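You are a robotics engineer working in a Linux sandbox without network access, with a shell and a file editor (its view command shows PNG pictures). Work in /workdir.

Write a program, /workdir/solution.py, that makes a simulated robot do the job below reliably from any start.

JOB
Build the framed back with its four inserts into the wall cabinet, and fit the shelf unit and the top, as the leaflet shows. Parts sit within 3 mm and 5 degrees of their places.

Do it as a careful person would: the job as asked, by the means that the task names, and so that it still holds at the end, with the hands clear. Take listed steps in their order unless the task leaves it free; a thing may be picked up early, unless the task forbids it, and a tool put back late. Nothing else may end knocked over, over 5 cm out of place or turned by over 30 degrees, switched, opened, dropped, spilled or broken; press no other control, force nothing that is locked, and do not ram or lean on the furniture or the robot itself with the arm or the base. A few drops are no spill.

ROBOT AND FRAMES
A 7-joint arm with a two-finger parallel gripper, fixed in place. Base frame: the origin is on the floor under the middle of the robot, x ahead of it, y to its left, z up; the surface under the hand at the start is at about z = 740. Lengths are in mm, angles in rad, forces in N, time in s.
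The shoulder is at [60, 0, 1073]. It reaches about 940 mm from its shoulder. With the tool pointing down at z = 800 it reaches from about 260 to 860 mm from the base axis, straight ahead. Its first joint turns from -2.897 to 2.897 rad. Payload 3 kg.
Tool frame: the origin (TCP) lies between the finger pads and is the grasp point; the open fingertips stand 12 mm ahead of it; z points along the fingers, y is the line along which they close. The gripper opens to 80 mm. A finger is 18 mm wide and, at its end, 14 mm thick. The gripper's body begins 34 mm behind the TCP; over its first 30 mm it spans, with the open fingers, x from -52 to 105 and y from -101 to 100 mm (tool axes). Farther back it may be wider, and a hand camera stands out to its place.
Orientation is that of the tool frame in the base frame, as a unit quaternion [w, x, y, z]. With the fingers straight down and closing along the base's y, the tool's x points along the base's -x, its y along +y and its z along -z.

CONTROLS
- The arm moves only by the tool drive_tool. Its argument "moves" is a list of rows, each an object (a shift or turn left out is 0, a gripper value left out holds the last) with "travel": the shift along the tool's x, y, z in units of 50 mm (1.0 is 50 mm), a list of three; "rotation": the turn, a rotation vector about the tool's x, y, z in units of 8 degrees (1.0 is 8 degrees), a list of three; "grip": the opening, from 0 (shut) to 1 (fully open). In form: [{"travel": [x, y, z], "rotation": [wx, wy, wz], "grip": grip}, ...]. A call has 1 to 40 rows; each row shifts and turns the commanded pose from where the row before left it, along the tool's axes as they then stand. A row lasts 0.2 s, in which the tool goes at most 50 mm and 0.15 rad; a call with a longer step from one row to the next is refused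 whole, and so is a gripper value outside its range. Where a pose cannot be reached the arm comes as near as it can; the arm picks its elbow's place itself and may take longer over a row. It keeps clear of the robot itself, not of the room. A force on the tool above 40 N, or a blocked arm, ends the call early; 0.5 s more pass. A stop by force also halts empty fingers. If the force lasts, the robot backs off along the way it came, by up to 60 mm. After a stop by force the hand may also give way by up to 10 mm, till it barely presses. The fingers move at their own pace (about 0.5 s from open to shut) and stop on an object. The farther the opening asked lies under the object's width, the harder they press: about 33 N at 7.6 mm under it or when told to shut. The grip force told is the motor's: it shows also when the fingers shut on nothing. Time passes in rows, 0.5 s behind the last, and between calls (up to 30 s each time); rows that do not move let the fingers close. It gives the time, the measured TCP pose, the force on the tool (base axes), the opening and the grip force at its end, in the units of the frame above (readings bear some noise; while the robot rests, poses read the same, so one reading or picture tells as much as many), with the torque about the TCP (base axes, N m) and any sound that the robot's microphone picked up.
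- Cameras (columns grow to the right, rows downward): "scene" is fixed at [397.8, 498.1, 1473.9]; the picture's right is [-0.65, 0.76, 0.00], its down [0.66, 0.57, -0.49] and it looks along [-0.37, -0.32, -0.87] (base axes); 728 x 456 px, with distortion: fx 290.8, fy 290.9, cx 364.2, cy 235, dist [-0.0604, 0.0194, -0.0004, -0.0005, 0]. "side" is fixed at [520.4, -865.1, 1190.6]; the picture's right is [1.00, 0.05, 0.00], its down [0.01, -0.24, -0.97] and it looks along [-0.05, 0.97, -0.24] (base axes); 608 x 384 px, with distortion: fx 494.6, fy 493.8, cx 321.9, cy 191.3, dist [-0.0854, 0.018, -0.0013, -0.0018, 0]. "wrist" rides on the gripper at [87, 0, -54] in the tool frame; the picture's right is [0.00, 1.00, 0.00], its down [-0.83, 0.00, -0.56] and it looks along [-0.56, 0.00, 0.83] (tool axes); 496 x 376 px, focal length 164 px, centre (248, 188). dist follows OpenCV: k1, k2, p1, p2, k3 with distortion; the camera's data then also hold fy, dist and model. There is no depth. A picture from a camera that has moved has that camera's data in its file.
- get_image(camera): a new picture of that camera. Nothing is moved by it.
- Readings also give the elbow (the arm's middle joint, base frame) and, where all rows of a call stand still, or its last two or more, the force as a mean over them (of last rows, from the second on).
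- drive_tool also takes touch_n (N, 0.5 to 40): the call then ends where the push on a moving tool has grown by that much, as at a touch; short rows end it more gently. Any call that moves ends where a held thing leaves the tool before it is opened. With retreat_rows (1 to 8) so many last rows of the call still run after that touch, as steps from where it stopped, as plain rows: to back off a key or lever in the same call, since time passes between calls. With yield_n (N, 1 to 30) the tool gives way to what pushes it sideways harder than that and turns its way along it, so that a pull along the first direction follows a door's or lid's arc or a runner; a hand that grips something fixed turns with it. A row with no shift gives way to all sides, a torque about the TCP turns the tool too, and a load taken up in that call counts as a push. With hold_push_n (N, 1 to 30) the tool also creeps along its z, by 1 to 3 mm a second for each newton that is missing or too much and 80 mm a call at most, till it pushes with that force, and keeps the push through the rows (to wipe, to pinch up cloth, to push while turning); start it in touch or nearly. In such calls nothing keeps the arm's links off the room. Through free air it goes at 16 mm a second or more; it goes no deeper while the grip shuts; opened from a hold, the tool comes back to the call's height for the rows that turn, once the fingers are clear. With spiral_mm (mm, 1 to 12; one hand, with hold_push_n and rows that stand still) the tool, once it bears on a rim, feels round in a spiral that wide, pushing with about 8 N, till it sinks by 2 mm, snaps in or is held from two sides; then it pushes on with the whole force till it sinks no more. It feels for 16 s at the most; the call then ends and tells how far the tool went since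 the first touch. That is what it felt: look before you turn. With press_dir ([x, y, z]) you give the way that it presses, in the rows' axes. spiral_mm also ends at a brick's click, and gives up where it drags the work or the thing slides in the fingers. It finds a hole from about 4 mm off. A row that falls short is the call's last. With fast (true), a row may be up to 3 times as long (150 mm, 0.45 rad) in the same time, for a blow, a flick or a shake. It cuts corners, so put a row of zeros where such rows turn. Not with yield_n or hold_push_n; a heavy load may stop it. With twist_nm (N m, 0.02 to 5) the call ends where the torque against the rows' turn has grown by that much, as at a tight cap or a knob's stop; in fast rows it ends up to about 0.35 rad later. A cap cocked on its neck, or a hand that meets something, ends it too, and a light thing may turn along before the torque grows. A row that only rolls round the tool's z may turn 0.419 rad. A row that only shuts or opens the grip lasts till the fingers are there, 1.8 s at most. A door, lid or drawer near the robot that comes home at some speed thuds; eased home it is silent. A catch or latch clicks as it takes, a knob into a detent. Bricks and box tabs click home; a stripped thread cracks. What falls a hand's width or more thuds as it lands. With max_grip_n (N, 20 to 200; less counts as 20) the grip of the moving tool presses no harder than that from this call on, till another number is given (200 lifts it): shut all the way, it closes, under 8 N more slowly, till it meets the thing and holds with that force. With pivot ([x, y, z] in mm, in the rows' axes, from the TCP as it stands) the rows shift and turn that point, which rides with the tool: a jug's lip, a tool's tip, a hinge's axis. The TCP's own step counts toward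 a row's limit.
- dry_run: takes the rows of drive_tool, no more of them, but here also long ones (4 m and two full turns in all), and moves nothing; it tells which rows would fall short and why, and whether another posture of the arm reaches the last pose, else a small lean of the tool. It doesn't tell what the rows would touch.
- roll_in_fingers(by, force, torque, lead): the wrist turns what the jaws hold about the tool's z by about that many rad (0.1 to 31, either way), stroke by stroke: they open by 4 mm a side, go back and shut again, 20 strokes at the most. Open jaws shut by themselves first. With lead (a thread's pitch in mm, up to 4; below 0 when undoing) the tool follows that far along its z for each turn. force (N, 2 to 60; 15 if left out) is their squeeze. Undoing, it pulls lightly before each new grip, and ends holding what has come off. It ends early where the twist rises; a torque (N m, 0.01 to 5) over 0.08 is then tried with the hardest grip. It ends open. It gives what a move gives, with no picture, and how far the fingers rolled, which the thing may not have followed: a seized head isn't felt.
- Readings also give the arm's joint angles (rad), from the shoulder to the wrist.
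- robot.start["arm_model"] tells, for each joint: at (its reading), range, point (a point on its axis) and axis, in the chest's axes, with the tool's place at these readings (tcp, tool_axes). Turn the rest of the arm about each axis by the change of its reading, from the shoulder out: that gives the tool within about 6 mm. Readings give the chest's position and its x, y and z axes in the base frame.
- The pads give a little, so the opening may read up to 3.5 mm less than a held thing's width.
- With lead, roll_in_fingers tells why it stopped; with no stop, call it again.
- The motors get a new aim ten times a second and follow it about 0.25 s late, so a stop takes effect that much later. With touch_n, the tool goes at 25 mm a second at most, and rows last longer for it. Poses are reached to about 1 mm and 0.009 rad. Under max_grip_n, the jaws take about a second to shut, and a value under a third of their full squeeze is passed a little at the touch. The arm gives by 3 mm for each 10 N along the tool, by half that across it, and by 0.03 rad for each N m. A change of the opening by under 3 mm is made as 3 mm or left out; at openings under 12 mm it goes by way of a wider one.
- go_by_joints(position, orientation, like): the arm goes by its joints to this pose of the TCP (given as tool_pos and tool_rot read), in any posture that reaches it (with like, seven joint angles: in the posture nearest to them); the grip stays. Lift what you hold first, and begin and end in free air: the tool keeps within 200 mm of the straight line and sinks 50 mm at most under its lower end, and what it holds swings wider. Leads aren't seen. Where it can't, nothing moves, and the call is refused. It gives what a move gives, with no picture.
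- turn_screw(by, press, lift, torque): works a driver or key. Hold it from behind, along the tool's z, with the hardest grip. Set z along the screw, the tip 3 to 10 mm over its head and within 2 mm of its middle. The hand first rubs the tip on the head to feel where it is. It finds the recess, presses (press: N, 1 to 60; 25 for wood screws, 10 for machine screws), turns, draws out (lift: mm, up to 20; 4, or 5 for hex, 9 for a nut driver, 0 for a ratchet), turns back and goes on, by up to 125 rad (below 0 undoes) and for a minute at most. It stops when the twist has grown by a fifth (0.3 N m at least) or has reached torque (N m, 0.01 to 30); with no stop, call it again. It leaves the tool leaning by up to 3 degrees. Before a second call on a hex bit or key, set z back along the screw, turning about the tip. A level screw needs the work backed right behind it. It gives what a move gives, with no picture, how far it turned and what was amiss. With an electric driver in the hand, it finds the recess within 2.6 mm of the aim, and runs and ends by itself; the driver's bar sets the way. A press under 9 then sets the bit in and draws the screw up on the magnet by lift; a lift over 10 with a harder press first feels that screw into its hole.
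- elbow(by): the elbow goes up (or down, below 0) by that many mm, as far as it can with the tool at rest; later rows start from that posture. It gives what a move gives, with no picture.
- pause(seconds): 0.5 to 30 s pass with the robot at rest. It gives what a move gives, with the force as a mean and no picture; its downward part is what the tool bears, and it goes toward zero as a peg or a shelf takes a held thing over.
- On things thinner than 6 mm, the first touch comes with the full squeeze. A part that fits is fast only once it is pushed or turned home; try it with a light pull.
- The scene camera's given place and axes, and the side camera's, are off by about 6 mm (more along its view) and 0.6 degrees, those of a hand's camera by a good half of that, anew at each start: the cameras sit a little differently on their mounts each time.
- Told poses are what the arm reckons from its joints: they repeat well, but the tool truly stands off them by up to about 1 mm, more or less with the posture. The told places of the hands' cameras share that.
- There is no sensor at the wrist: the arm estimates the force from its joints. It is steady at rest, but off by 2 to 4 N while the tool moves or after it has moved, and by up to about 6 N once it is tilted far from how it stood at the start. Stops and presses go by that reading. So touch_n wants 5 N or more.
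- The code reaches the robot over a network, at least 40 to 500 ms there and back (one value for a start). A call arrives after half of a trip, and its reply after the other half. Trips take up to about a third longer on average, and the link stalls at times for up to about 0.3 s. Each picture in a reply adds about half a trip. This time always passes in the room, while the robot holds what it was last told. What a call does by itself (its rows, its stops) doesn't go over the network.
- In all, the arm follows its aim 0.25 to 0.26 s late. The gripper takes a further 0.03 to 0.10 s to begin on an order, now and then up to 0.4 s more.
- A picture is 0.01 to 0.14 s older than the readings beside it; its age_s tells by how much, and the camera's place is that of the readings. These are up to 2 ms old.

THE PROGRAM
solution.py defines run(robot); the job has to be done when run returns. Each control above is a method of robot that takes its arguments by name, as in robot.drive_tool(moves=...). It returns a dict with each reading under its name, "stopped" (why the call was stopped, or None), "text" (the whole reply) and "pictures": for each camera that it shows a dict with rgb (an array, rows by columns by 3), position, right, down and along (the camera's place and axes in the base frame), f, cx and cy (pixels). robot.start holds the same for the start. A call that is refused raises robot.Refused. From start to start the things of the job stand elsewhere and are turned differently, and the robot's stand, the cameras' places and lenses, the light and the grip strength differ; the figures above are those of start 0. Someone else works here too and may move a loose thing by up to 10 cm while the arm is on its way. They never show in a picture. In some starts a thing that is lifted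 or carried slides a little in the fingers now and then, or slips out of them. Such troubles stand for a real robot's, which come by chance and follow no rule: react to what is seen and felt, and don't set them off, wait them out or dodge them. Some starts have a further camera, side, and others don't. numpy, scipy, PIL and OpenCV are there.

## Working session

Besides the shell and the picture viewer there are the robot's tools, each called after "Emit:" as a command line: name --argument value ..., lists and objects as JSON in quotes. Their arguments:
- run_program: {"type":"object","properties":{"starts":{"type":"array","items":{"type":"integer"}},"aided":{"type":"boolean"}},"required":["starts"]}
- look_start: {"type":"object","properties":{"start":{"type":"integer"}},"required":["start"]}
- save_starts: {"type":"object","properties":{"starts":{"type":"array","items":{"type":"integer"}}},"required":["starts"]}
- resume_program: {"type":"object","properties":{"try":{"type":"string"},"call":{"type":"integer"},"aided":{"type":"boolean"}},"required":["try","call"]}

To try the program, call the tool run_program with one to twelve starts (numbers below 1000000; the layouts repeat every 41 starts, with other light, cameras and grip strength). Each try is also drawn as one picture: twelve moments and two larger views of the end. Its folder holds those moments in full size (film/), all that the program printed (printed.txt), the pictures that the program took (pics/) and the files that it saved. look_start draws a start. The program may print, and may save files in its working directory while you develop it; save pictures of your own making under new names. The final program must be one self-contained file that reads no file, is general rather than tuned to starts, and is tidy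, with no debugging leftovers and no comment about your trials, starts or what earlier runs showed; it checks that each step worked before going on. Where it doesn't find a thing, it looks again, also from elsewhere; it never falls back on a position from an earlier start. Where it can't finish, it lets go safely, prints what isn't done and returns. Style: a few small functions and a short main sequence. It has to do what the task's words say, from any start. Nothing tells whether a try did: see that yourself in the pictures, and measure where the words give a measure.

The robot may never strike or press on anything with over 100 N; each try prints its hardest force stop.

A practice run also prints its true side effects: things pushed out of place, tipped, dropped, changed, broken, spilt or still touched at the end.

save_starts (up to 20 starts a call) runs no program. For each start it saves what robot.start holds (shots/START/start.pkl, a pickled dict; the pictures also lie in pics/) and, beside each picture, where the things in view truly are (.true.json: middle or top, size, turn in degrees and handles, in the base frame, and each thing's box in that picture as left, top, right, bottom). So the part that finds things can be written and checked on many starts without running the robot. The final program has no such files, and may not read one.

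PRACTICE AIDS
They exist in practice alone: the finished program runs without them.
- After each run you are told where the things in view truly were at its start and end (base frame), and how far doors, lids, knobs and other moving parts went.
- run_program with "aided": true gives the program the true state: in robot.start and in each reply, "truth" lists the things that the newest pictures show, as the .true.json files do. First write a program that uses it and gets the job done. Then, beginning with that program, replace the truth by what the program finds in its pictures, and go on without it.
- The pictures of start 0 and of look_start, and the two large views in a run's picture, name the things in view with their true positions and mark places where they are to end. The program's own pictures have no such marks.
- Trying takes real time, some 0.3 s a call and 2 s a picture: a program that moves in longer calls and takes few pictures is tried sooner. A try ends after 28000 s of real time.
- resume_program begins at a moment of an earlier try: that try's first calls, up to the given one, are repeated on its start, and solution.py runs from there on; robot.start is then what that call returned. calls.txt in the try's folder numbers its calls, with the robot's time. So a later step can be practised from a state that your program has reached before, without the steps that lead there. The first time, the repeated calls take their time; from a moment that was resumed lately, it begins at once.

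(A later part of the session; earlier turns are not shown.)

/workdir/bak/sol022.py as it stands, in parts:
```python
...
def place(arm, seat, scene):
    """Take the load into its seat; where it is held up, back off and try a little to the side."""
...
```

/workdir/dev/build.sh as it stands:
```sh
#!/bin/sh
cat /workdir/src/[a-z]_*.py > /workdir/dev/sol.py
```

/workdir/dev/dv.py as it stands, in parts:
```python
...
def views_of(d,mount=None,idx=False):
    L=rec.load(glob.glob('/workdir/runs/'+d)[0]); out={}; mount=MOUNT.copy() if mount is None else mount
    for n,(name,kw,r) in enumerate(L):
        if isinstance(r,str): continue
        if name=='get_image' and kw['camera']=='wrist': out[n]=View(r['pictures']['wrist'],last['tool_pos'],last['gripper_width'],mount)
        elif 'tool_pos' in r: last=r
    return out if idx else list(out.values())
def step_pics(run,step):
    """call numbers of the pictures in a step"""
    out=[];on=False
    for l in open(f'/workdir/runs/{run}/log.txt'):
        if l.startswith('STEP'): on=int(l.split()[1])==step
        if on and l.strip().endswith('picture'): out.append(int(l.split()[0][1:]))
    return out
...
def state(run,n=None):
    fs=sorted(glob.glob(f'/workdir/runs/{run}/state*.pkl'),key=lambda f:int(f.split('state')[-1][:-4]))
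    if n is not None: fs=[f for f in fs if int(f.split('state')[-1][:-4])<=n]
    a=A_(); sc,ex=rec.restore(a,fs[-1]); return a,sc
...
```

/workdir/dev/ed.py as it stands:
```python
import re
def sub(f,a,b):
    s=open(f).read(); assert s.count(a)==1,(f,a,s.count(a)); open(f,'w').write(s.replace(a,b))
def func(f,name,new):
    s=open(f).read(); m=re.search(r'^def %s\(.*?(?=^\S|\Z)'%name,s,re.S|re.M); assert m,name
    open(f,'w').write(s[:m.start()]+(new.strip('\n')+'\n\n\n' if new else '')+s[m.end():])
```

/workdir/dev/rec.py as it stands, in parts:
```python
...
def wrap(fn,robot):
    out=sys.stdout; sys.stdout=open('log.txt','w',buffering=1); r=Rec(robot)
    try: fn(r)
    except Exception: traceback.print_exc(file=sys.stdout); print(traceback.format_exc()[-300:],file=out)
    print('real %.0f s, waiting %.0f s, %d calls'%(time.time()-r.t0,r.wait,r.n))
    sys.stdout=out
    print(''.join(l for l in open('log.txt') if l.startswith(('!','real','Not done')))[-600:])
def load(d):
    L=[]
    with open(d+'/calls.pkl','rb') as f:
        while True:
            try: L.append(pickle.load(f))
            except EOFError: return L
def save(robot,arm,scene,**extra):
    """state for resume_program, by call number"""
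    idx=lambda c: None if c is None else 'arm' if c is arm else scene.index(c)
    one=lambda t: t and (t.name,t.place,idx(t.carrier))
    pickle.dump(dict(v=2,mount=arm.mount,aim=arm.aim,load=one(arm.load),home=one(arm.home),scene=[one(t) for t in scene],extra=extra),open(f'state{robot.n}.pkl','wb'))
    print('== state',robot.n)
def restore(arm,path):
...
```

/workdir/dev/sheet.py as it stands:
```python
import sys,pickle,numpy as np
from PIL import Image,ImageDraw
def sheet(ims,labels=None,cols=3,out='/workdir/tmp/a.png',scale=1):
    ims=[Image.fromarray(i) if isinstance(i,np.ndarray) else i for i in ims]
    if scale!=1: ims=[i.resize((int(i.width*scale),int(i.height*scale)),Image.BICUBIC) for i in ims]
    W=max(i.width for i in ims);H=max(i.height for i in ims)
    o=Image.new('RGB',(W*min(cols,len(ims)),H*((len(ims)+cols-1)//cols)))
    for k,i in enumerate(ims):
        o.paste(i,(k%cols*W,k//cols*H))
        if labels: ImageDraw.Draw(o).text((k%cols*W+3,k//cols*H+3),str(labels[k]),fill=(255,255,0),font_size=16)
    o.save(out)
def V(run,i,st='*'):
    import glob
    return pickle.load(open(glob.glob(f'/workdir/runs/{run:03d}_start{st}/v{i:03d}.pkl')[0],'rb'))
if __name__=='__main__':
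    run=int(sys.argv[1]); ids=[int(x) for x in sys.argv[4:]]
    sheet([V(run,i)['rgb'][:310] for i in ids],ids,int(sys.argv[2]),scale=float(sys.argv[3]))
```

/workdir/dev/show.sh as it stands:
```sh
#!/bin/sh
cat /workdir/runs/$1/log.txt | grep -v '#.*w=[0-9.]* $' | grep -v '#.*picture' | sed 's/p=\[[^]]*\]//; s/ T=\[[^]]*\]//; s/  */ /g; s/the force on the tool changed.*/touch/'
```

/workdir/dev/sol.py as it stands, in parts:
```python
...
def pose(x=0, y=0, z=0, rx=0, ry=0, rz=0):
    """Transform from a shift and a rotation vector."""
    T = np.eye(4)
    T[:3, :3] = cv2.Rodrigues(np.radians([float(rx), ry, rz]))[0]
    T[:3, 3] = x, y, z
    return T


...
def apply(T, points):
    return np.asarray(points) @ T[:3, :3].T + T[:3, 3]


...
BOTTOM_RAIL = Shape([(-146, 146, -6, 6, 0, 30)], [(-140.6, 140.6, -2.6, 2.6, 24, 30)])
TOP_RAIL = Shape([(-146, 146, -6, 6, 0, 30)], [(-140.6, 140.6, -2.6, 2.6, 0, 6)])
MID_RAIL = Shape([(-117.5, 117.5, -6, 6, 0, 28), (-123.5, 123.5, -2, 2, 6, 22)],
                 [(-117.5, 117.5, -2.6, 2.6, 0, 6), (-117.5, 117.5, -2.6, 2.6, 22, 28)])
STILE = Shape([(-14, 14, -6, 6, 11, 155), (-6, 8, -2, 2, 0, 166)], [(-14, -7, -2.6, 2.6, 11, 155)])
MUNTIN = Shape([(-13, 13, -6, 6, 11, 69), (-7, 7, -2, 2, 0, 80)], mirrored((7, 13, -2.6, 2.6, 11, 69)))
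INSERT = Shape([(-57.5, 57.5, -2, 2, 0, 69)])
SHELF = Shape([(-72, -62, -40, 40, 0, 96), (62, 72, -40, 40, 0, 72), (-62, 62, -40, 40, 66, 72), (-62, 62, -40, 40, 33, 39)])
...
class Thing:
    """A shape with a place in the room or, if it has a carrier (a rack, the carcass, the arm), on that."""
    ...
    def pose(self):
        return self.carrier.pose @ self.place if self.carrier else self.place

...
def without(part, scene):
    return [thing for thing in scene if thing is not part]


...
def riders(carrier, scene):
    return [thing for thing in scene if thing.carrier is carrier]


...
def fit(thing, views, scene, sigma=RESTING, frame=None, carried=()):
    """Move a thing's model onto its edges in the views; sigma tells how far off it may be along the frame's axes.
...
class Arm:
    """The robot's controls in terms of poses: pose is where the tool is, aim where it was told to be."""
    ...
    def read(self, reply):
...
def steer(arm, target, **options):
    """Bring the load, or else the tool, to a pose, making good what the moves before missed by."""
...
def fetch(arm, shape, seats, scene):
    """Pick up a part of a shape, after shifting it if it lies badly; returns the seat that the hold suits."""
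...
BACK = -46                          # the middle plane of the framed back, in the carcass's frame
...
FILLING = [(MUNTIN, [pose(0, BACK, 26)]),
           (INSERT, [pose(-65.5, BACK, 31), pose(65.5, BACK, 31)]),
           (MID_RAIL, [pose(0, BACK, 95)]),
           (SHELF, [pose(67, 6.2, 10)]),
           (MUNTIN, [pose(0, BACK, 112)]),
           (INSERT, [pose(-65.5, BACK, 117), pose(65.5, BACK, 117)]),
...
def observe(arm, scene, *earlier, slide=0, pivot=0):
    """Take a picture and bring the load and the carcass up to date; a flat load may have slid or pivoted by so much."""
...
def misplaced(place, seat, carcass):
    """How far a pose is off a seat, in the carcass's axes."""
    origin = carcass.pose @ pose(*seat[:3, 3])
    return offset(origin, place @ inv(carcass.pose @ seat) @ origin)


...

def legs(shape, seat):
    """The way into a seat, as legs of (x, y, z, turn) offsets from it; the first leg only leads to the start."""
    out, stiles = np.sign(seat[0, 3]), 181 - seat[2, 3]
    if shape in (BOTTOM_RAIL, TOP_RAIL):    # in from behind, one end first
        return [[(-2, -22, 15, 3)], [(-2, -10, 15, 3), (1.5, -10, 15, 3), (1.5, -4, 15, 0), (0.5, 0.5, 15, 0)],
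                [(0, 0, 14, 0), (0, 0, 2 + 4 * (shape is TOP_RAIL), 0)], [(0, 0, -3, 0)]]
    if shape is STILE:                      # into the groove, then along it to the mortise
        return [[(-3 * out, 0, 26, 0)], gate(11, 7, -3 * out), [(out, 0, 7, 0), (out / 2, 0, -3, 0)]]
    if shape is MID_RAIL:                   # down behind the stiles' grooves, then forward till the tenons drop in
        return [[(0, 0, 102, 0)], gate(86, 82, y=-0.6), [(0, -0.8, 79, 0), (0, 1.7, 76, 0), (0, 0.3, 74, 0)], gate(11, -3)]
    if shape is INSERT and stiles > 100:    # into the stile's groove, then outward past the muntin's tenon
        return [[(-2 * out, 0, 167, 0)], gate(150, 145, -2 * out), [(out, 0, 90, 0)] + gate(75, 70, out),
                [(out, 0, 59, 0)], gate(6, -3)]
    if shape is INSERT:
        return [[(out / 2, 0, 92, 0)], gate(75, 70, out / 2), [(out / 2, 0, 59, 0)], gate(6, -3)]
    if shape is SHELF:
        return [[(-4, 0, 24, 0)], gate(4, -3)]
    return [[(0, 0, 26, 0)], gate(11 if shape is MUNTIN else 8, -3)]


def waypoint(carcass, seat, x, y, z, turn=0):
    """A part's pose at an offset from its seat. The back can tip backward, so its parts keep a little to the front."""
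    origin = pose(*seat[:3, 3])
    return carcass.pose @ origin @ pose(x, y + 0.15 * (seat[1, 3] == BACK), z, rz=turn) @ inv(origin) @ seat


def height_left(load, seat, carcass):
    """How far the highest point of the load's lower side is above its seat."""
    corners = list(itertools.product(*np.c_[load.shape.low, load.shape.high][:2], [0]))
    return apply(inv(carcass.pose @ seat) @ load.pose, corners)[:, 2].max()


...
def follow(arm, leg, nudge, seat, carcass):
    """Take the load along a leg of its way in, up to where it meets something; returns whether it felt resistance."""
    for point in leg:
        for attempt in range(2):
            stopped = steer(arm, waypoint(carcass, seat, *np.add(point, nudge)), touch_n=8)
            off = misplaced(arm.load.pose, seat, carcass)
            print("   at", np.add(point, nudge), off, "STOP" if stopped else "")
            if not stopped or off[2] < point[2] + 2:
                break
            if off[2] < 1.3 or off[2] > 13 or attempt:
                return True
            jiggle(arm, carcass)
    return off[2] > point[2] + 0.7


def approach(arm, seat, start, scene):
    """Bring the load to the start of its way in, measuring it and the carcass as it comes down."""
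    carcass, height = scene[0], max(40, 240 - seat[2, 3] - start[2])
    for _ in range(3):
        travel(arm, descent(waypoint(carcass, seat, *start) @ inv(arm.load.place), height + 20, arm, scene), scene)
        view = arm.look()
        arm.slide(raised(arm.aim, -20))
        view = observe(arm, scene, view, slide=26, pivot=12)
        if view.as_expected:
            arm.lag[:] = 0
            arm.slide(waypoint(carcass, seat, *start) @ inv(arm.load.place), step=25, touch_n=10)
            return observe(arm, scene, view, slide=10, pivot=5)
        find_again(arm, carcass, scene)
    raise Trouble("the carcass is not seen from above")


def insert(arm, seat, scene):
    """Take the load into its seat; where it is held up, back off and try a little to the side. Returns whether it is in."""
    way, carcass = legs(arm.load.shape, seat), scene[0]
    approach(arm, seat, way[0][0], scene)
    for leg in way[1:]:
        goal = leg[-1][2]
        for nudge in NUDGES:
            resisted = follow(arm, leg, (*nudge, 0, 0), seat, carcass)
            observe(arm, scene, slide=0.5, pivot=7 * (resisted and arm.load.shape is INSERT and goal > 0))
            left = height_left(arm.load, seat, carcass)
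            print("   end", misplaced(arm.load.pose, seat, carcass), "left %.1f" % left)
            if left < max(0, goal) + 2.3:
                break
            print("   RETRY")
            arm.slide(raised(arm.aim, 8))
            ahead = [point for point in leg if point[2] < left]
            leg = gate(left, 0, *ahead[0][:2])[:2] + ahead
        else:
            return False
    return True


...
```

View /workdir/tmp/a.png

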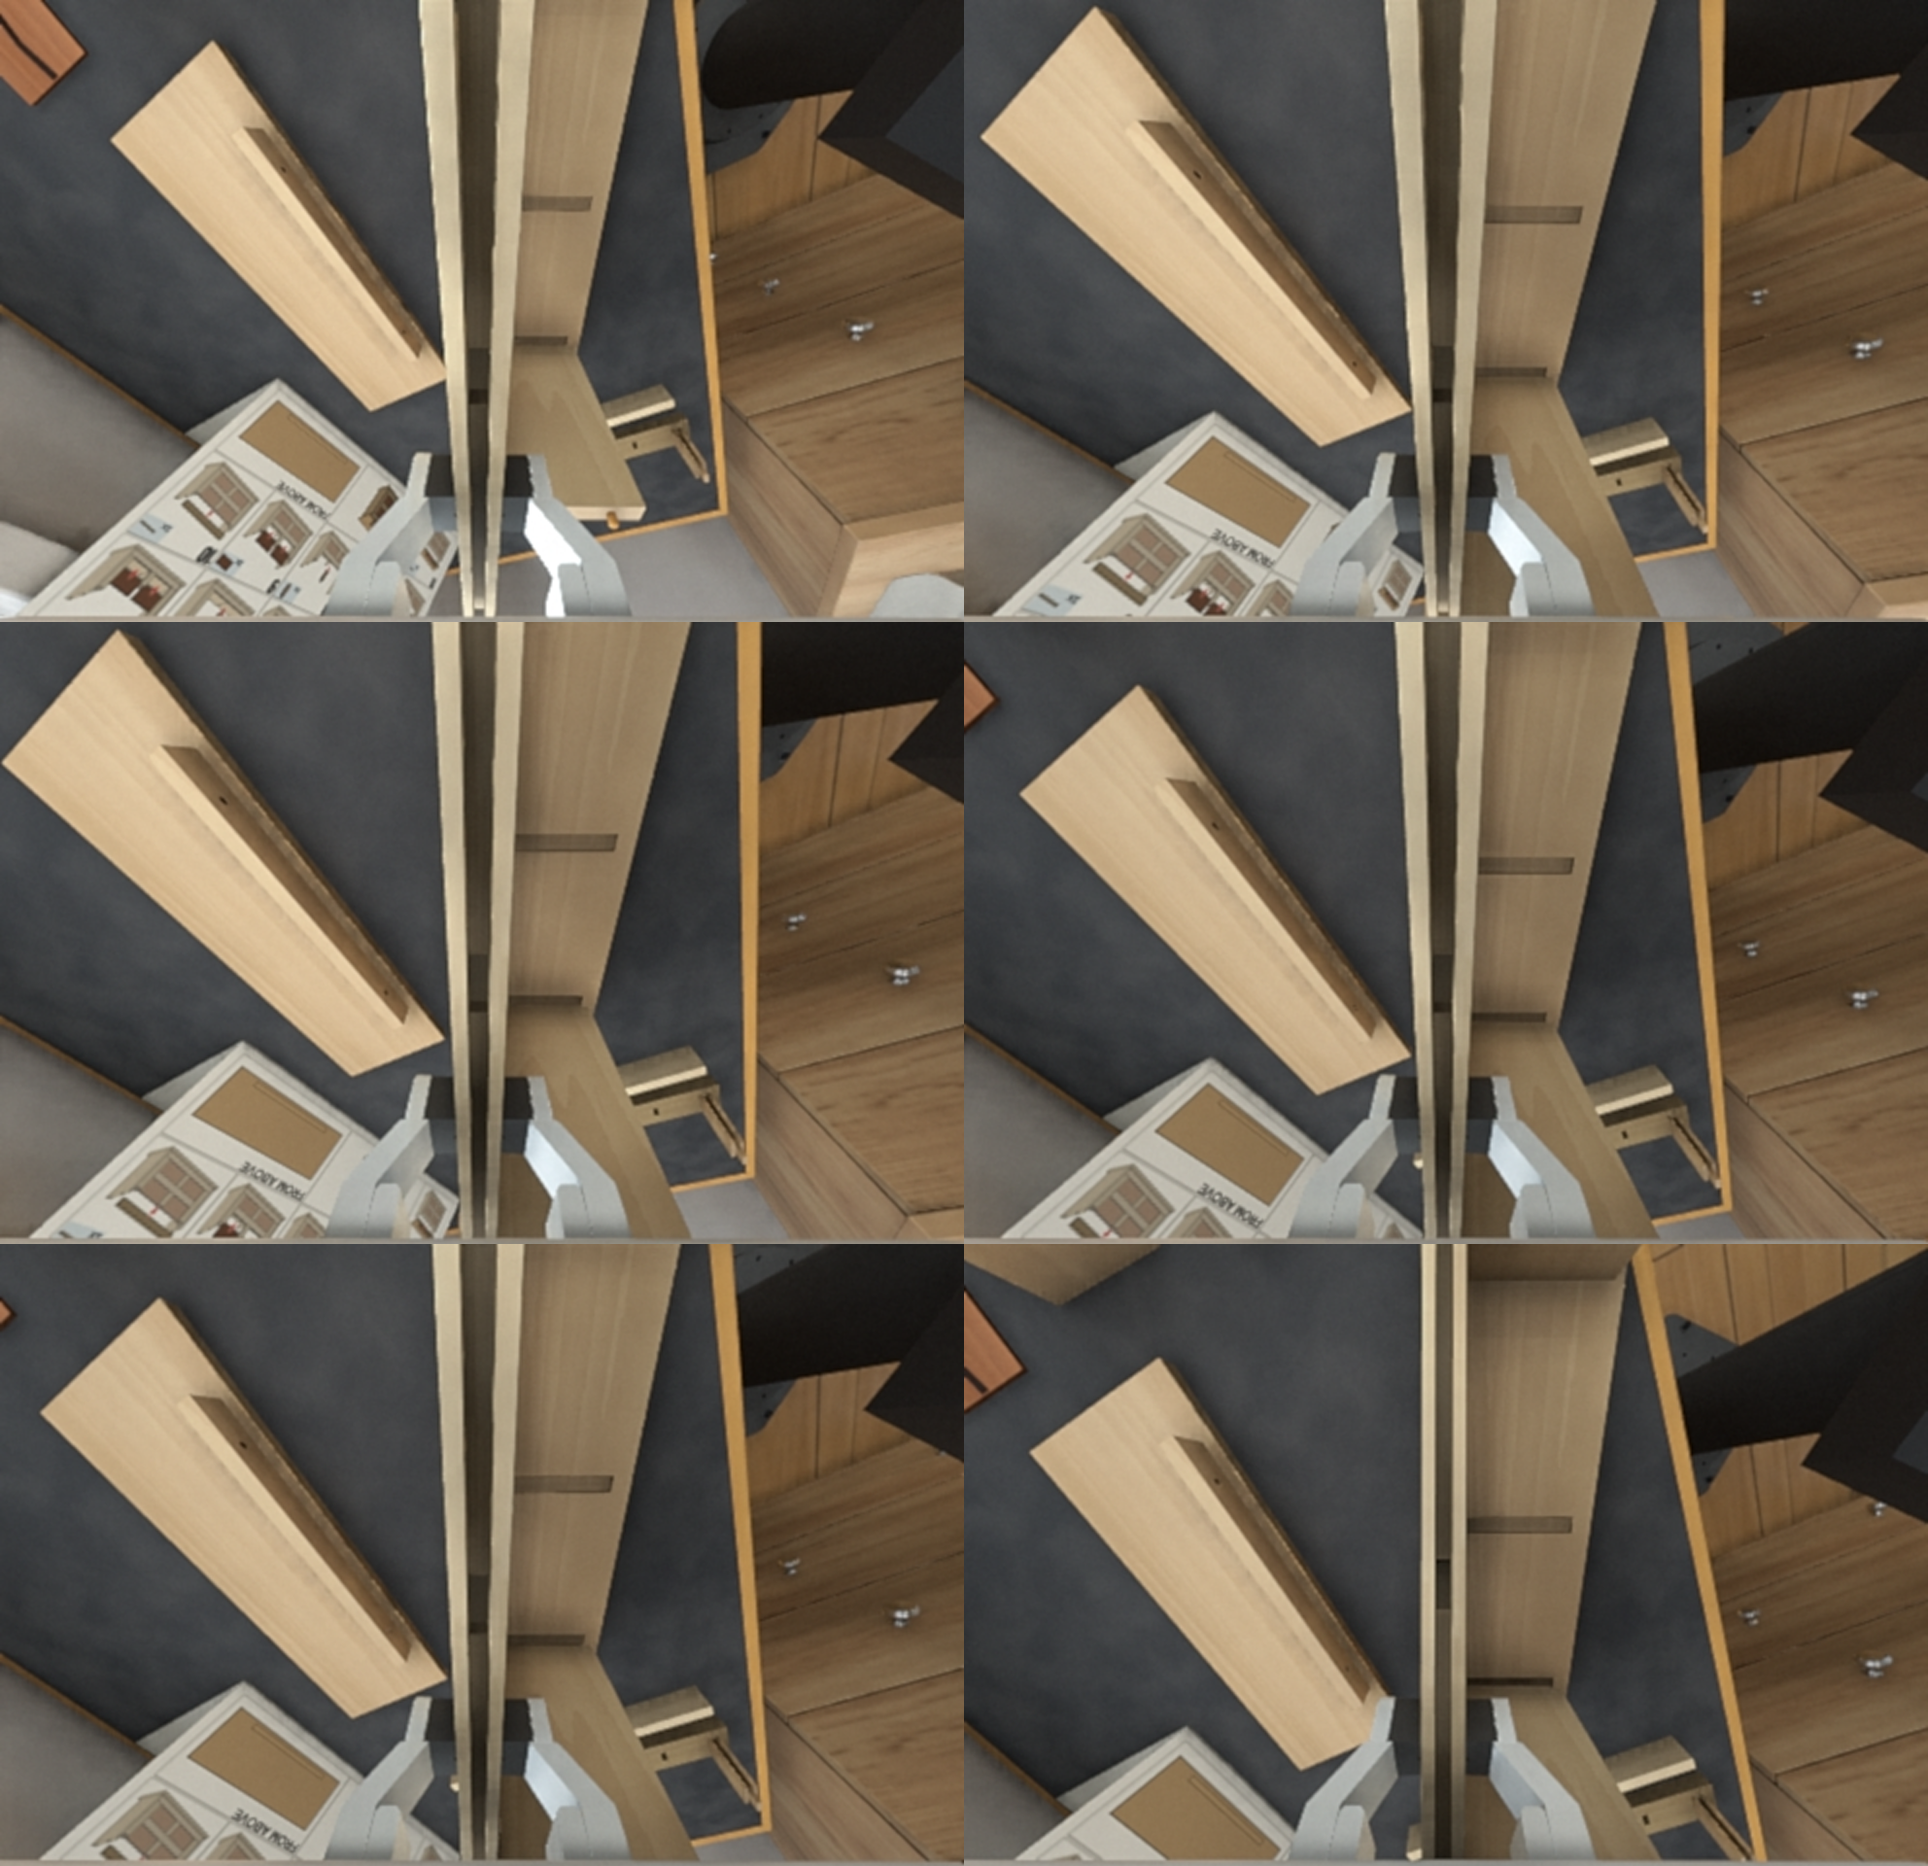

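```bash
cd /workdir/dev && cat > t40.py <<'E'
from dv import *
import io,contextlib
for run in sys.argv[1:]:
    L=open(f'/workdir/runs/{run}/log.txt').read().split('\n')
    st=[int(L[i-1].split()[-1]) for i,l in enumerate(L) if l.startswith('STEP')]
    if len(st)<7: continue
    for step in (2,5):
        a,sc=state(run,st[step+1]); vs=views_of(run,a.mount,True); ids=step_pics(run,step)
        if step==2: 
            # last picture before make_room
            on=False
            for l in L:
                if l.startswith('STEP'): on=l.split()[1]=='2'
                if on and l.strip().endswith('picture'): last=int(l.split()[0][1:])
                if on and 'seen' in l: ids=[last]
        v=vs[ids[-1]]; out=f'{run} {step}'
        fit(sc[0],[v],sc,(1,1,.5,.01,.01,.2))
        for t in sorted([t for t in riders(sc[0],sc) if t.shape is STILE],key=lambda t:t.place[0,3]):
            tw=Thing(STILE,t.pose); s=fit(tw,[v],without(t,sc),(.8,.8,.2,1.2,.4,1),t.pose@pose(z=11))
            top=apply(inv(sc[0].pose)@tw.pose,(0,0,155))-apply(t.place,(0,0,155)); bot=apply(inv(sc[0].pose)@tw.pose,(0,0,11))-apply(t.place,(0,0,11))
            out+='  | %.2f top %5.1f %5.1f bot %5.1f %5.1f'%(s,*top[:2],*bot[:2])
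        print(out)
E
ls ../runs | tail -22; python t40.py $(ls ../runs | grep -E '^02[2-5]')
```

```text
020_start4
021_start2
021_start3
021_start5
022_start17
022_start18
022_start3
023_start45
023_start60
023_start71
024_start112
024_start43
024_start46
024_start50
024_start59
024_start86
025_start127
025_start153
025_start48
025_start68
025_start69
025_start74
022_start17 2  | 0.50 top  -0.1  -0.1 bot   0.3  -0.0  | 0.57 top  -0.2  -0.7 bot  -0.2  -0.2
022_start17 5  | 0.59 top  -0.9   0.7 bot  -0.4  -0.1  | 0.62 top   1.7  -0.2 bot   0.9  -0.5
022_start3 2  | 0.58 top  -0.6  -1.4 bot  -0.2   0.1  | 0.64 top  -1.1   0.2 bot  -0.7   0.2
022_start3 5  | 0.60 top   0.1  -0.4 bot  -0.1   0.4  | 0.61 top   1.2  -0.3 bot   0.7   0.2
023_start60 2  | 0.61 top  -0.5  -0.1 bot  -0.4   0.2  | 0.53 top   1.4  -4.3 bot   0.4  -0.2
023_start60 5  | 0.64 top  -0.7   0.1 bot  -0.5   0.2  | 0.52 top   0.3  -0.5 bot   0.3   0.1
024_start112 2  | 0.76 top  -0.0   0.1 bot  -0.2   0.2  | 0.68 top  -0.3  -0.2 bot  -0.6  -0.8
024_start112 5  | 0.64 top  -0.2  -0.4 bot  -0.2   0.1  | 0.53 top   0.8   0.2 bot   0.6   0.1
024_start43 2  | 0.75 top  -0.2  -0.4 bot  -0.3  -0.4  | 0.49 top   1.0  -0.8 bot   0.8  -0.4
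024_start43 5  | 0.71 top  -3.5  -0.9 bot  -2.1  -1.6  | 0.80 top   0.1  -0.1 bot  -0.1   0.2
024_start59 2  | 0.55 top  -0.8   0.0 bot  -0.6  -0.5  | 0.80 top  -0.0   1.5 bot  -0.5   0.2
024_start59 5  | 0.81 top  -0.4   0.3 bot   0.3  -1.0  | 0.69 top   0.7   0.6 bot   0.2   0.3
025_start153 2  | 0.60 top   0.9  -0.5 bot   0.4  -0.1  | 0.43 top  -1.0   1.5 bot  -0.8  -0.1
025_start153 5  | 0.57 top   0.5   0.1 bot   0.1   0.0  | 0.50 top   0.1   1.2 bot   0.2   0.2
025_start48 2  | 0.70 top  -1.8  -3.1 bot  -1.5  -1.8  | 0.84 top  -0.2   0.3 bot  -0.2   0.3
025_start48 5  | 0.71 top  -3.6  -0.9 bot  -2.2  -1.4  | 0.75 top  -1.1   1.1 bot  -1.1   0.5
025_start68 2  | 0.61 top  -0.5   0.9 bot  -0.2  -1.2  | 0.59 top   0.9  -0.0 bot   0.6  -0.4
025_start68 5  | 0.73 top  -1.0   1.5 bot  -0.2   0.3  | 0.74 top   2.1   0.2 bot   1.5  -1.2
025_start69 2  | 0.46 top  -0.7   0.2 bot  -0.1   0.2  | 0.51 top  -0.8   0.0 bot  -0.5  -0.3
025_start69 5  | 0.65 top   0.8   2.2 bot   1.5   0.8  | 0.72 top   0.9  -0.9 bot   0.5  -1.0
025_start74 2  | 0.47 top  -0.0   0.4 bot   0.3   0.0  | 0.67 top  -0.4   0.2 bot  -0.1   0.1
025_start74 5  | 0.63 top   0.0  -0.4 bot   0.4  -0.3  | 0.68 top  -0.1   0.3 bot  -0.2   1.0
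```

```bash
cd /workdir && cp -r src bak/src_run025 && grep -n "state\|STEP" runs/025_start69/log.txt | tail -6; grep -n "state\|STEP" runs/025_start74/log.txt | tail -4;  grep -n "state\|STEP" runs/025_start48/log.txt | tail -4; python - <<'E'
import sys; sys.path.insert(0,'dev')
from ed import *
g='src/g_placing.py'
func(g,'gate','''
def at(z, x=0, y=0, rx=0, ry=0, rz=0):
    """A point on the way in, as an offset from the seat in the carcass's axes."""
    return np.array([x, y, z, rx, ry, rz], float)


def gate(height, to, x=0, y=0):
    """A leg past a narrow place at a height, with two halts before it for the arm to settle."""
    return [at(z, x, y) for z in (height + 7, height + 4, to)]
''')
func(g,'legs','''
def legs(shape, seat):
    """The way into a seat, as lists of points; the first leg only leads to the start."""
    out, stiles = np.sign(seat[0, 3]), 181 - seat[2, 3]
    if shape in (BOTTOM_RAIL, TOP_RAIL):    # in from behind, one end first
        return [[at(15, -2, -22, rz=3)], [at(15, -2, -10, rz=3), at(15, 1.5, -10, rz=3), at(15, 1.5, -4), at(15, 0.5, 0.5)],
                [at(14), at(2 + 4 * (shape is TOP_RAIL))], [at(-3)]]
    if shape is STILE:                      # into the groove, then along it to the mortise
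        return [[at(26, -3 * out)], gate(11, 7, -3 * out), [at(7, out), at(-3, out / 2)]]
    if shape is MID_RAIL:                   # one end first; leaning, so that the tenons' corners find the grooves
        start = at(104, -2.5, -3.5, -12, 3)
        return [[start], [start, at(88.5, -2.5, -3.5, -12, 3), at(88.5, 1.3, -3.5, -12, 3), at(81, 1.3, -3.5, -12),
                          at(78.5, 0.3, -3.5, -12), at(77, 0, 0, -12), at(75.5, 0, 1.3, -12), at(71, 0, 0.3)], gate(11, -3)]
    if shape is INSERT and stiles > 100:    # into the stile's groove, then outward past the muntin's tenon
        return [[at(167, -2 * out)], gate(150, 145, -2 * out), [at(90, out)] + gate(75, 70, out), [at(59, out)], gate(6, -3)]
    if shape is INSERT:
        return [[at(92, out / 2)], gate(75, 70, out / 2), [at(59, out / 2)], gate(6, -3)]
    if shape is SHELF:
        return [[at(24, -4)], gate(4, -3)]
    return [[at(26)], gate(11 if shape is MUNTIN else 8, -3)]
''')
func(g,'waypoint','''
def waypoint(carcass, seat, point):
    """A part's pose at a point of its way in. The back can tip backward, so its parts keep a little to the front."""
    origin = pose(*seat[:3, 3])
    return carcass.pose @ origin @ pose(*point + at(0, y=0.15 * (seat[1, 3] == BACK))) @ inv(origin) @ seat
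''')
s=open(g).read()
s=s.replace("waypoint(carcass, seat, *np.add(point, nudge))","waypoint(carcass, seat, point + nudge)").replace("waypoint(carcass, seat, *start)","waypoint(carcass, seat, start)").replace("np.add(point, nudge)","point + nudge")
s=s.replace("if not stopped or off[2] < point[2] + 2:","if not stopped or off[2] < point[2] + (6 if point[3] else 2):")
s=s.replace("(*nudge, 0, 0)","at(0, *nudge)")
open(g,'w').write(s)
E
dev/build.sh; cat > solution.py <<'E'
import sys; sys.path.insert(0,'/workdir/dev')
import rec, sol
from sol import *
RESUME='/workdir/runs/025_start69/state293.pkl'
def main(robot):
    arm=Arm(robot); scene=rec.restore(arm,RESUME)[0]
    seat=fetch(arm,MID_RAIL,FILLING[2][1],scene); way=legs(MID_RAIL,seat); carcass=scene[0]
    approach(arm,seat,way[0][0],scene)
    rec.save(robot,arm,scene,seat=seat)
    for err in [at(0),at(0,y=1.3),at(0,y=-1.3),at(0,rz=.5),at(0,rz=-.5),at(1.5,x=1),at(-1.5,x=-1),at(1.5,y=-1,ry=.4),at(-1.5,y=1,ry=-.4),at(0)]:
        print('TRIAL',err)
        follow(arm,way[1],err,seat,carcass); observe(arm,scene)
        left=height_left(arm.load,seat,carcass)
        print("!", err[[0,1,2,4,5]], "left %.1f" % (left-err[2]), misplaced(arm.load.pose, seat, carcass)[4].round(1))
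        steer(arm,waypoint(carcass,seat,at(96))); steer(arm,waypoint(carcass,seat,way[0][0])); observe(arm,scene)
def run(robot): rec.wrap(main,robot)
E
```

```text
273:STEP 4 insert
350:== state 227
351:STEP 5 insert
442:== state 281
443:STEP 6 middle rail
925:== state 560
380:STEP 5 insert
457:== state 287
458:STEP 6 middle rail
1098:== state 652
406:STEP 5 insert
484:== state 310
485:STEP 6 middle rail
860:== state 519
```

```bash
cd /workdir && sed -i 's/state293/state281/' solution.py && sed -n '275,285p' runs/025_start69/calls.txt | cut -c1-150
```

```text
275 509.4 s drive_tool
276 511.0 s drive_tool
277 512.2 s drive_tool
278 513.2 s drive_tool
279 515.2 s go_by_joints
280 516.5 s pause
281 516.8 s get_image
282 518.8 s drive_tool
283 525.2 s go_by_joints
284 530.0 s drive_tool
285 531.3 s pause
```

Emit:
resume_program --try "025_start69" --call 281

```text
start 69: the program ran to its end; ended at 752 s after 163 calls; force stops 0; side effects: wc rail mid is still touched; picture: runs/026_start69/film.png
truly, at the start (base frame, mm): wall cabinet carcass middle [408.0, 393.0, 847.0], turned -47.0 degrees; long rail middle [288.0, 583.0, 755.0], turned 42.0 degrees; long rail middle [211.0, 635.0, 755.0], turned 49.0 degrees; tenoned rail middle [248.0, 603.0, 754.0], turned 44.0 degrees; long stile middle [154.0, 652.0, 828.0], turned 135.0 degrees; short muntin middle [78.0, 576.0, 785.0], turned -45.0 degrees; long stile middle [192.0, 690.0, 828.0], turned -45.0 degrees; short muntin middle [116.0, 614.0, 785.0], turned -45.0 degrees; cherry insert middle [624.0, 239.0, 777.0], turned -45.0 degrees; cherry insert middle [588.0, 204.0, 777.0], turned -45.0 degrees; cherry insert middle [553.0, 168.0, 777.0], turned -45.0 degrees; cherry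 insert middle [518.0, 133.0, 777.0], turned -45.0 degrees; shelf unit middle [700.0, 292.0, 788.0], turned -47.0 degrees; cabinet top board middle [630.0, 538.0, 759.0], turned -143.0 degrees; scrap tray middle [670.0, 83.0, 751.0], turned -45.0 degrees
truly, at the end (base frame, mm): wall cabinet carcass middle [414.0, 392.0, 847.0], turned -46.0 degrees; long rail middle [381.0, 360.0, 762.0], turned -46.0 degrees; long rail middle [211.0, 635.0, 755.0], turned 49.0 degrees; tenoned rail middle [376.0, 356.0, 955.0], turned -46.0 degrees; long stile middle [289.0, 455.0, 849.0], turned 137.0 degrees; short muntin middle [78.0, 576.0, 785.0], turned -45.0 degrees; long stile middle [473.0, 265.0, 849.0], turned -49.0 degrees; short muntin middle [381.0, 360.0, 806.0], turned -46.0 degrees; cherry insert middle [336.0, 407.0, 805.0], turned -46.0 degrees; cherry insert middle [426.0, 314.0, 805.0], turned 134.0 degrees; cherry insert middle [553.0, 168.0, 777.0], turned -45.0 degrees; cherry insert middle [518.0, 133.0, 777.0], turned -45.0 degrees; shelf unit middle [700.0, 292.0, 788.0], turned -47.0 degrees; cabinet top board middle [630.0, 538.0, 759.0], turned -143.0 degrees
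! [0. 0. 0. 0. 0.] left 71.6 0.1
! [0.  1.3 0.  0.  0. ] left 71.8 -0.1
! [ 0.  -1.3  0.   0.   0. ] left 79.0 3.0
! [0.  0.  0.  0.  0.5] left 79.3 2.6
! [ 0.   0.   0.   0.  -0.5] left 78.9 2.1
! [1.  0.  1.5 0.  0. ] left 78.9 0.0
! [-1.   0.  -1.5  0.   0. ] left 73.6 -0.1
! [ 0.  -1.   1.5  0.4  0. ] left 74.7 0.4
! [ 0.   1.  -1.5 -0.4  0. ] left 76.2 -0.4
! [0. 0. 0. 0. 0.] left 78.6 0.2
real 367 s, waiting 359 s, 163 calls
```

```bash
cd /workdir && dev/show.sh 026_start69 | awk '/^TRIAL/{f=1} f' | grep -v "fit carcass" | cut -c1-150 | sed 's/at \[\([^]]*\)\]/at[\1]/' | awk '!/ 10[2-5]\.[0-9]* / && !/ (8[789]|90)\.[0-9]* .*\[.* (8[789]|90)\.[0-9]* /' | head -130
```

```text
TRIAL [0. 0. 0. 0. 0. 0.]
 at[ 1.3 -3.5 81. -12. 0. 0. ] [ 1.6 -3.78 81.53 -11.95 0.01 -0.16] 
 at[ 0.3 -3.5 78.5 -12. 0. 0. ] [ 0.65 -3.12 81.5 -11.85 0.05 -0.16] 
 #29 drive t=567.9 F=[-0.2, 0.2, -1.9] w=11.8 stopped in row 3: touch
 at[ 0. 0. 77. -12. 0. 0.] [ -0.26 -2.05 79.55 -11.98 -0.5 -0.16] STOP
 #30 drive t=569.4 F=[0.0, 0.3, -2.2] w=11.8 stopped in row 3: touch
 at[ 0. 1.3 75.5 -12. 0. 0. ] [ -0.16 -1.84 79.34 -11.97 -0.25 -0.16] STOP
 at[ 0. 0.3 71. 0. 0. 0. ] [-0.48 0.32 71.2 -0.16 0.17 -0.04] 
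 fit middle rail 0.74 [ 0. -0.03 0.16 -0.01 0.06 0.02] 0.76 [-0. -0.04 -0.34 -0.01 0.93 0.02]
! [0. 0. 0. 0. 0.] left 71.6 0.1
 fit middle rail 0.76 [ 0. -0.05 0.13 -0. 0.05 -0.02] 0.78 [-0. -0.06 -0.61 -0. 1. -0.02]
TRIAL [0. 1.3 0. 0. 0. 0. ]
 at[ 1.3 -2.2 81. -12. 0. 0. ] [ 1.3 -1.92 82.11 -11.86 0.31 -0.25] 
 at[ 0.3 -2.2 78.5 -12. 0. 0. ] [ 0.73 -2.13 81.77 -11.76 0.35 -0.15] 
 #43 drive t=586.9 F=[-1.4, 0.3, -2.4] w=11.8 stopped in row 3: touch
 at[ 0. 1.3 77. -12. 0. 0. ] [ 0.42 -1.29 79.63 -12.05 -0.14 -0.4 ] STOP
 #44 drive t=588.6 F=[-1.3, -0.4, -3.2] w=11.8 stopped in row 4: touch
 at[ 0. 2.6 75.5 -12. 0. 0. ] [ 0.18 -0.51 78.49 -12.03 0.11 0.11] STOP
 at[ 0. 1.6 71. 0. 0. 0. ] [ 0.14 1.86 71.57 -0.06 -0.15 0.01] 
 fit middle rail 0.74 [ 0. 0.04 -0.09 -0.01 -0.03 -0.03] 0.77 [-0. -0.01 -0.78 -0. 0.32 -0.06]
! [0. 1.3 0. 0. 0. ] left 71.8 -0.1
 fit middle rail 0.76 [ 0. -0.06 -0.07 -0. -0.02 -0.01] 0.78 [-0. -0.07 -0.77 -0. 0.38 -0.02]
TRIAL [ 0. -1.3 0. 0. 0. 0. ]
 at[ 1.3 -4.8 81. -12. 0. 0. ] [ 1.56 -4.97 81.61 -12.02 0.15 0.2 ] 
 at[ 0.3 -4.8 78.5 -12. 0. 0. ] [ 0.6 -3.88 81.48 -11.92 0.2 0.2 ] 
 #57 drive t=606.3 F=[-1.2, -0.2, -2.3] w=11.8 stopped in row 3: touch
 at[ 0. -1.3 77. -12. 0. 0. ] [ 0.19 -2.62 81.17 -12.07 0.26 0.2 ] STOP
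 #58 drive t=607.9 F=[-1.6, -0.2, -2.2] w=11.8 stopped in row 3: touch
 at[ 0. 0. 75.5 -12. 0. 0. ] [ 0.39 -0.94 79.83 -12.11 0.36 0.2 ] STOP
 at[ 0. -1. 71. 0. 0. 0.] [ 0.34 -0.49 74.69 -0.13 0.36 -0.04] 
 fit middle rail 0.40 [ 0. -0.1 -0.11 0. -0.02 -0.12] 0.77 [ 0. 0.02 -0.98 -0.01 -2.69 0.09]
! [ 0. -1.3 0. 0. 0. ] left 79.0 3.0
 fit middle rail 0.79 [-0. -0.01 0.01 -0. 0. -0.01] 0.80 [-0. -0.02 0.15 -0. -0.12 -0.01]
TRIAL [0. 0. 0. 0. 0. 0.5]
 at[ -2.5 -3.5 88.5 -12. 3. 0.5] [ -2.41 -2.07 91.4 -11.91 3.14 0.81] 
 at[ 1.3 -3.5 88.5 -12. 3. 0.5] [ 1.35 -2.4 91.38 -11.95 3.25 0.55] 
 at[ 1.3 -3.5 81. -12. 0. 0.5] [ 0.98 -2.33 83.56 -11.88 0.16 0.4 ] 
 at[ 0.3 -3.5 78.5 -12. 0. 0.5] [ 1.03 -2.75 81.73 -12.08 0.07 0.29] 
 at[ 0. 0. 77. -12. 0. 0.5] [ -0.04 0.33 80.21 -12.14 -0.09 0.14] 
 at[ 0. 1.3 75.5 -12. 0. 0.5] [ -0. 1.67 79.71 -12.14 -0.09 0.14] 
 at[ 0. 0.3 71. 0. 0. 0.5] [-0.42 1.48 74.66 0.1 0.78 0.34] 
 fit middle rail 0.64 [ 0. -0.07 -0.12 -0.01 -0.03 -0.37] 0.77 [-0. 0.02 0.33 0. -1.98 -0.22]
! [0. 0. 0. 0. 0.5] left 79.3 2.6
 fit middle rail 0.78 [ 0. -0.02 0.01 -0. 0. 0.03] 0.79 [-0. -0.04 -0.21 -0. 0.16 0.02]
TRIAL [ 0. 0. 0. 0. 0. -0.5]
 at[ 1.3 -3.5 88.5 -12. 3. -0.5] [ 1.63 -2.55 91.25 -11.93 3.45 -0.51] 
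 at[ 1.3 -3.5 81. -12. 0. -0.5] [ 1.51 -2.58 84.34 -11.87 0.1 -0.55] 
 at[ 0.3 -3.5 78.5 -12. 0. -0.5] [ 0.46 -3.19 81.81 -11.93 -0.05 -0.55] 
 at[ 0. 0. 77. -12. 0. -0.5] [ 0.65 0.16 80.49 -11.98 -0.2 -0.81] 
 at[ 0. 1.3 75.5 -12. 0. -0.5] [ 0.05 2.17 79.15 -11.87 0.1 -0.81] 
 at[ 0. 0.3 71. 0. 0. -0.5] [-0.28 1.15 75.29 -0.07 0.3 -0.57] 
 fit middle rail 0.64 [ 0. -0.08 -0.1 -0. -0.02 -0.09] 0.76 [-0. 0.01 -0.08 -0.01 -1.79 0.11]
! [ 0. 0. 0. 0. -0.5] left 78.9 2.1
 fit middle rail 0.78 [ 0. -0.01 0.02 -0. 0.01 0.02] 0.79 [ 0. -0.01 0.04 -0. 0.02 0.02]
TRIAL [1. 0. 1.5 0. 0. 0. ]
 at[ -1.5 -3.5 90. -12. 3. 0. ] [ -0.94 -2.83 93.39 -11.88 3.01 0.12] 
 at[ 2.3 -3.5 90. -12. 3. 0. ] [ 2.62 -2.85 92.86 -11.92 3.12 0.12] 
 at[ 2.3 -3.5 82.5 -12. 0. 0. ] [ 2.86 -2.97 86.15 -11.95 0.23 0.28] 
 at[ 1.3 -3.5 80. -12. 0. 0. ] [ 2.19 -2.57 83.6 -11.9 0.13 0.18] 
 at[ 1. 0. 78.5 -12. 0. 0. ] [ 1.48 -0.1 81.79 -12.07 0.04 -0.6 ] 
 at[ 1. 1.3 77. -12. 0. 0. ] [ 1.2 1.11 80.75 -12.12 0.14 -0.5 ] 
 #101 drive t=667.5 F=[-0.9, -2.5, 0.4] w=11.8 stopped in row 5: touch
 at[ 1. 0.3 72.5 0. 0. 0. ] [ 1.06 2.3 79.85 -1.76 0.23 -0.37] STOP
 fit middle rail 0.72 [ 0. 0.11 0.15 0.01 0.05 -0.84] 0.71 [ 0. 0.1 0.7 -0.01 0.4 -0.85]
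! [1. 0. 1.5 0. 0. ] left 78.9 0.0
 fit middle rail 0.73 [ 0. -0.21 0.11 -0. 0.04 0.56] 0.72 [ 0. -0.18 0.4 0.01 0.4 0.59]
TRIAL [-1. 0. -1.5 0. 0. 0. ]
 at[ 0.3 -3.5 79.5 -12. 0. 0. ] [ 0.35 -2.1 80.22 -2.92 0.06 0.15] 
 at[ -0.7 -3.5 77. -12. 0. 0. ] [-0.24 -1.77 80. -2.82 0.1 0.16] 
 at[ -1. 0. 75.5 -12. 0. 0. ] [-0.57 0.94 77.4 -2.89 0.57 0.16] 
 at[ -1. 1.3 74. -12. 0. 0. ] [-0.1 1.61 74.6 -3.06 0.12 -0.11] 
 at[-1. 0.3 69.5 0. 0. 0. ] [-1.12 2.05 71.67 8.52 -0.08 -0.32] 
 fit middle rail 0.78 [-0. -0.17 -0.06 -0. -0.02 -0.48] 0.80 [-0. -0.16 -0.55 -0. 0.05 -0.49]
! [-1. 0. -1.5 0. 0. ] left 73.6 -0.1
 fit middle rail 0.70 [ 0. 0.04 -0.08 -0. -0.03 0.52] 0.76 [-0. 0.07 -0.07 -0.01 -0.9 0.59]
TRIAL [ 0. -1. 1.5 0. 0.4 0. ]
 at[ 1.3 -4.5 82.5 -12. 0.4 0. ] [ 1.61 -3.29 83.11 -2.97 0.57 0.15] 
 at[ 0.3 -4.5 80. -12. 0.4 0. ] [ 0.62 -3.73 81.07 -3.03 0.42 0.04] 
 at[ 0. -1. 78.5 -12. 0.4 0. ] [-0.17 -0.44 79.75 -2.92 0.47 0.05] 
 at[ 0. 0.3 77. -12. 0.4 0. ] [-0.15 1.21 78.56 -3.01 0.68 0.04] 
 at[ 0. -0.7 72.5 0. 0.4 0. ] [ 0.41 -0.33 74.32 8.62 0.36 -0.23] 
 fit middle rail 0.79 [ 0. 0.08 -0.06 -0. -0.02 -0.32] 0.81 [ 0. 0.09 -0.28 -0. -0.2 -0.32]
! [ 0. -1. 1.5 0.4 0. ] left 74.7 0.4
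 fit middle rail 0.73 [ 0. -0.01 -0.05 -0. -0.02 0.33] 0.75 [-0. 0. 0.32 -0.01 -0.64 0.34]
TRIAL [ 0. 1. -1.5 0. -0.4 0. ]
 at[ 1.3 -2.5 79.5 -12. -0.4 0. ] [ 1.21 -0.82 81.79 -3.07 -0.3 -0.02] 
 at[ 0.3 -2.5 77. -12. -0.4 0. ] [ 0.96 -1.29 79.58 -2.98 -0.52 -0.06] 
 at[ 0. 1. 75.5 -12. -0.4 0. ] [ 0.2 1.48 77.14 -3.11 -0.2 -0.03] 
 at[ 0. 2.3 74. -12. -0.4 0. ] [ 0.08 1.93 76.5 -3.16 -0.1 -0.08] 
 at[ 0. 1.3 69.5 0. -0.4 0. ] [ 0.16 2.49 72.95 8.83 -0.39 -0.06] 
 fit middle rail 0.80 [ 0. 0. 0.11 -0.01 0.04 0.14] 0.79 [ 0. 0. 0.44 -0. 0.39 0.14]
! [ 0. 1. -1.5 -0.4 0. ] left 76.2 -0.4
 fit middle rail 0.76 [ 0. 0.05 0.1 -0.01 0.03 0.02] 0.76 [ 0. 0.04 0.62 -0. 0.16 0.02]
TRIAL [0. 0. 0. 0. 0. 0.]
 at[ 1.3 -3.5 81. -12. 0. 0. ] [ 1.58 -2.27 82.71 -2.98 0.03 0.19] 
 at[ 0.3 -3.5 78.5 -12. 0. 0. ] [ 0.35 -1.89 80.35 -2.93 -0.07 0.09] 
 at[ 0. 0. 77. -12. 0. 0.] [ 0.18 0.17 79.68 -3.01 -0.12 -0.28] 
 at[ 0. 1.3 75.5 -12. 0. 0. ] [ 0.16 1.06 79.61 -2.94 0.03 -0.43] 
 #157 drive t=744.5 F=[-0.7, -1.4, -1.7] w=11.8 stopped in row 4: touch
 at[ 0. 0.3 71. 0. 0. 0. ] [ 0.19 3.16 77.86 5.44 0.23 -0.05] STOP
 fit middle rail 0.74 [ 0. 0.09 0.01 -0. -0. -0.25] 0.74 [ 0. 0.11 0.6 -0. -0.48 -0.25]
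! [0. 0. 0. 0. 0.] left 78.6 0.2
 fit middle rail 0.74 [ 0. -0.01 0.04 -0. 0.01 0.07] 0.74 [ 0. -0. 0.4 -0. -0.16 0.07]
real 367 s, waiting 359 s, 163 calls
```

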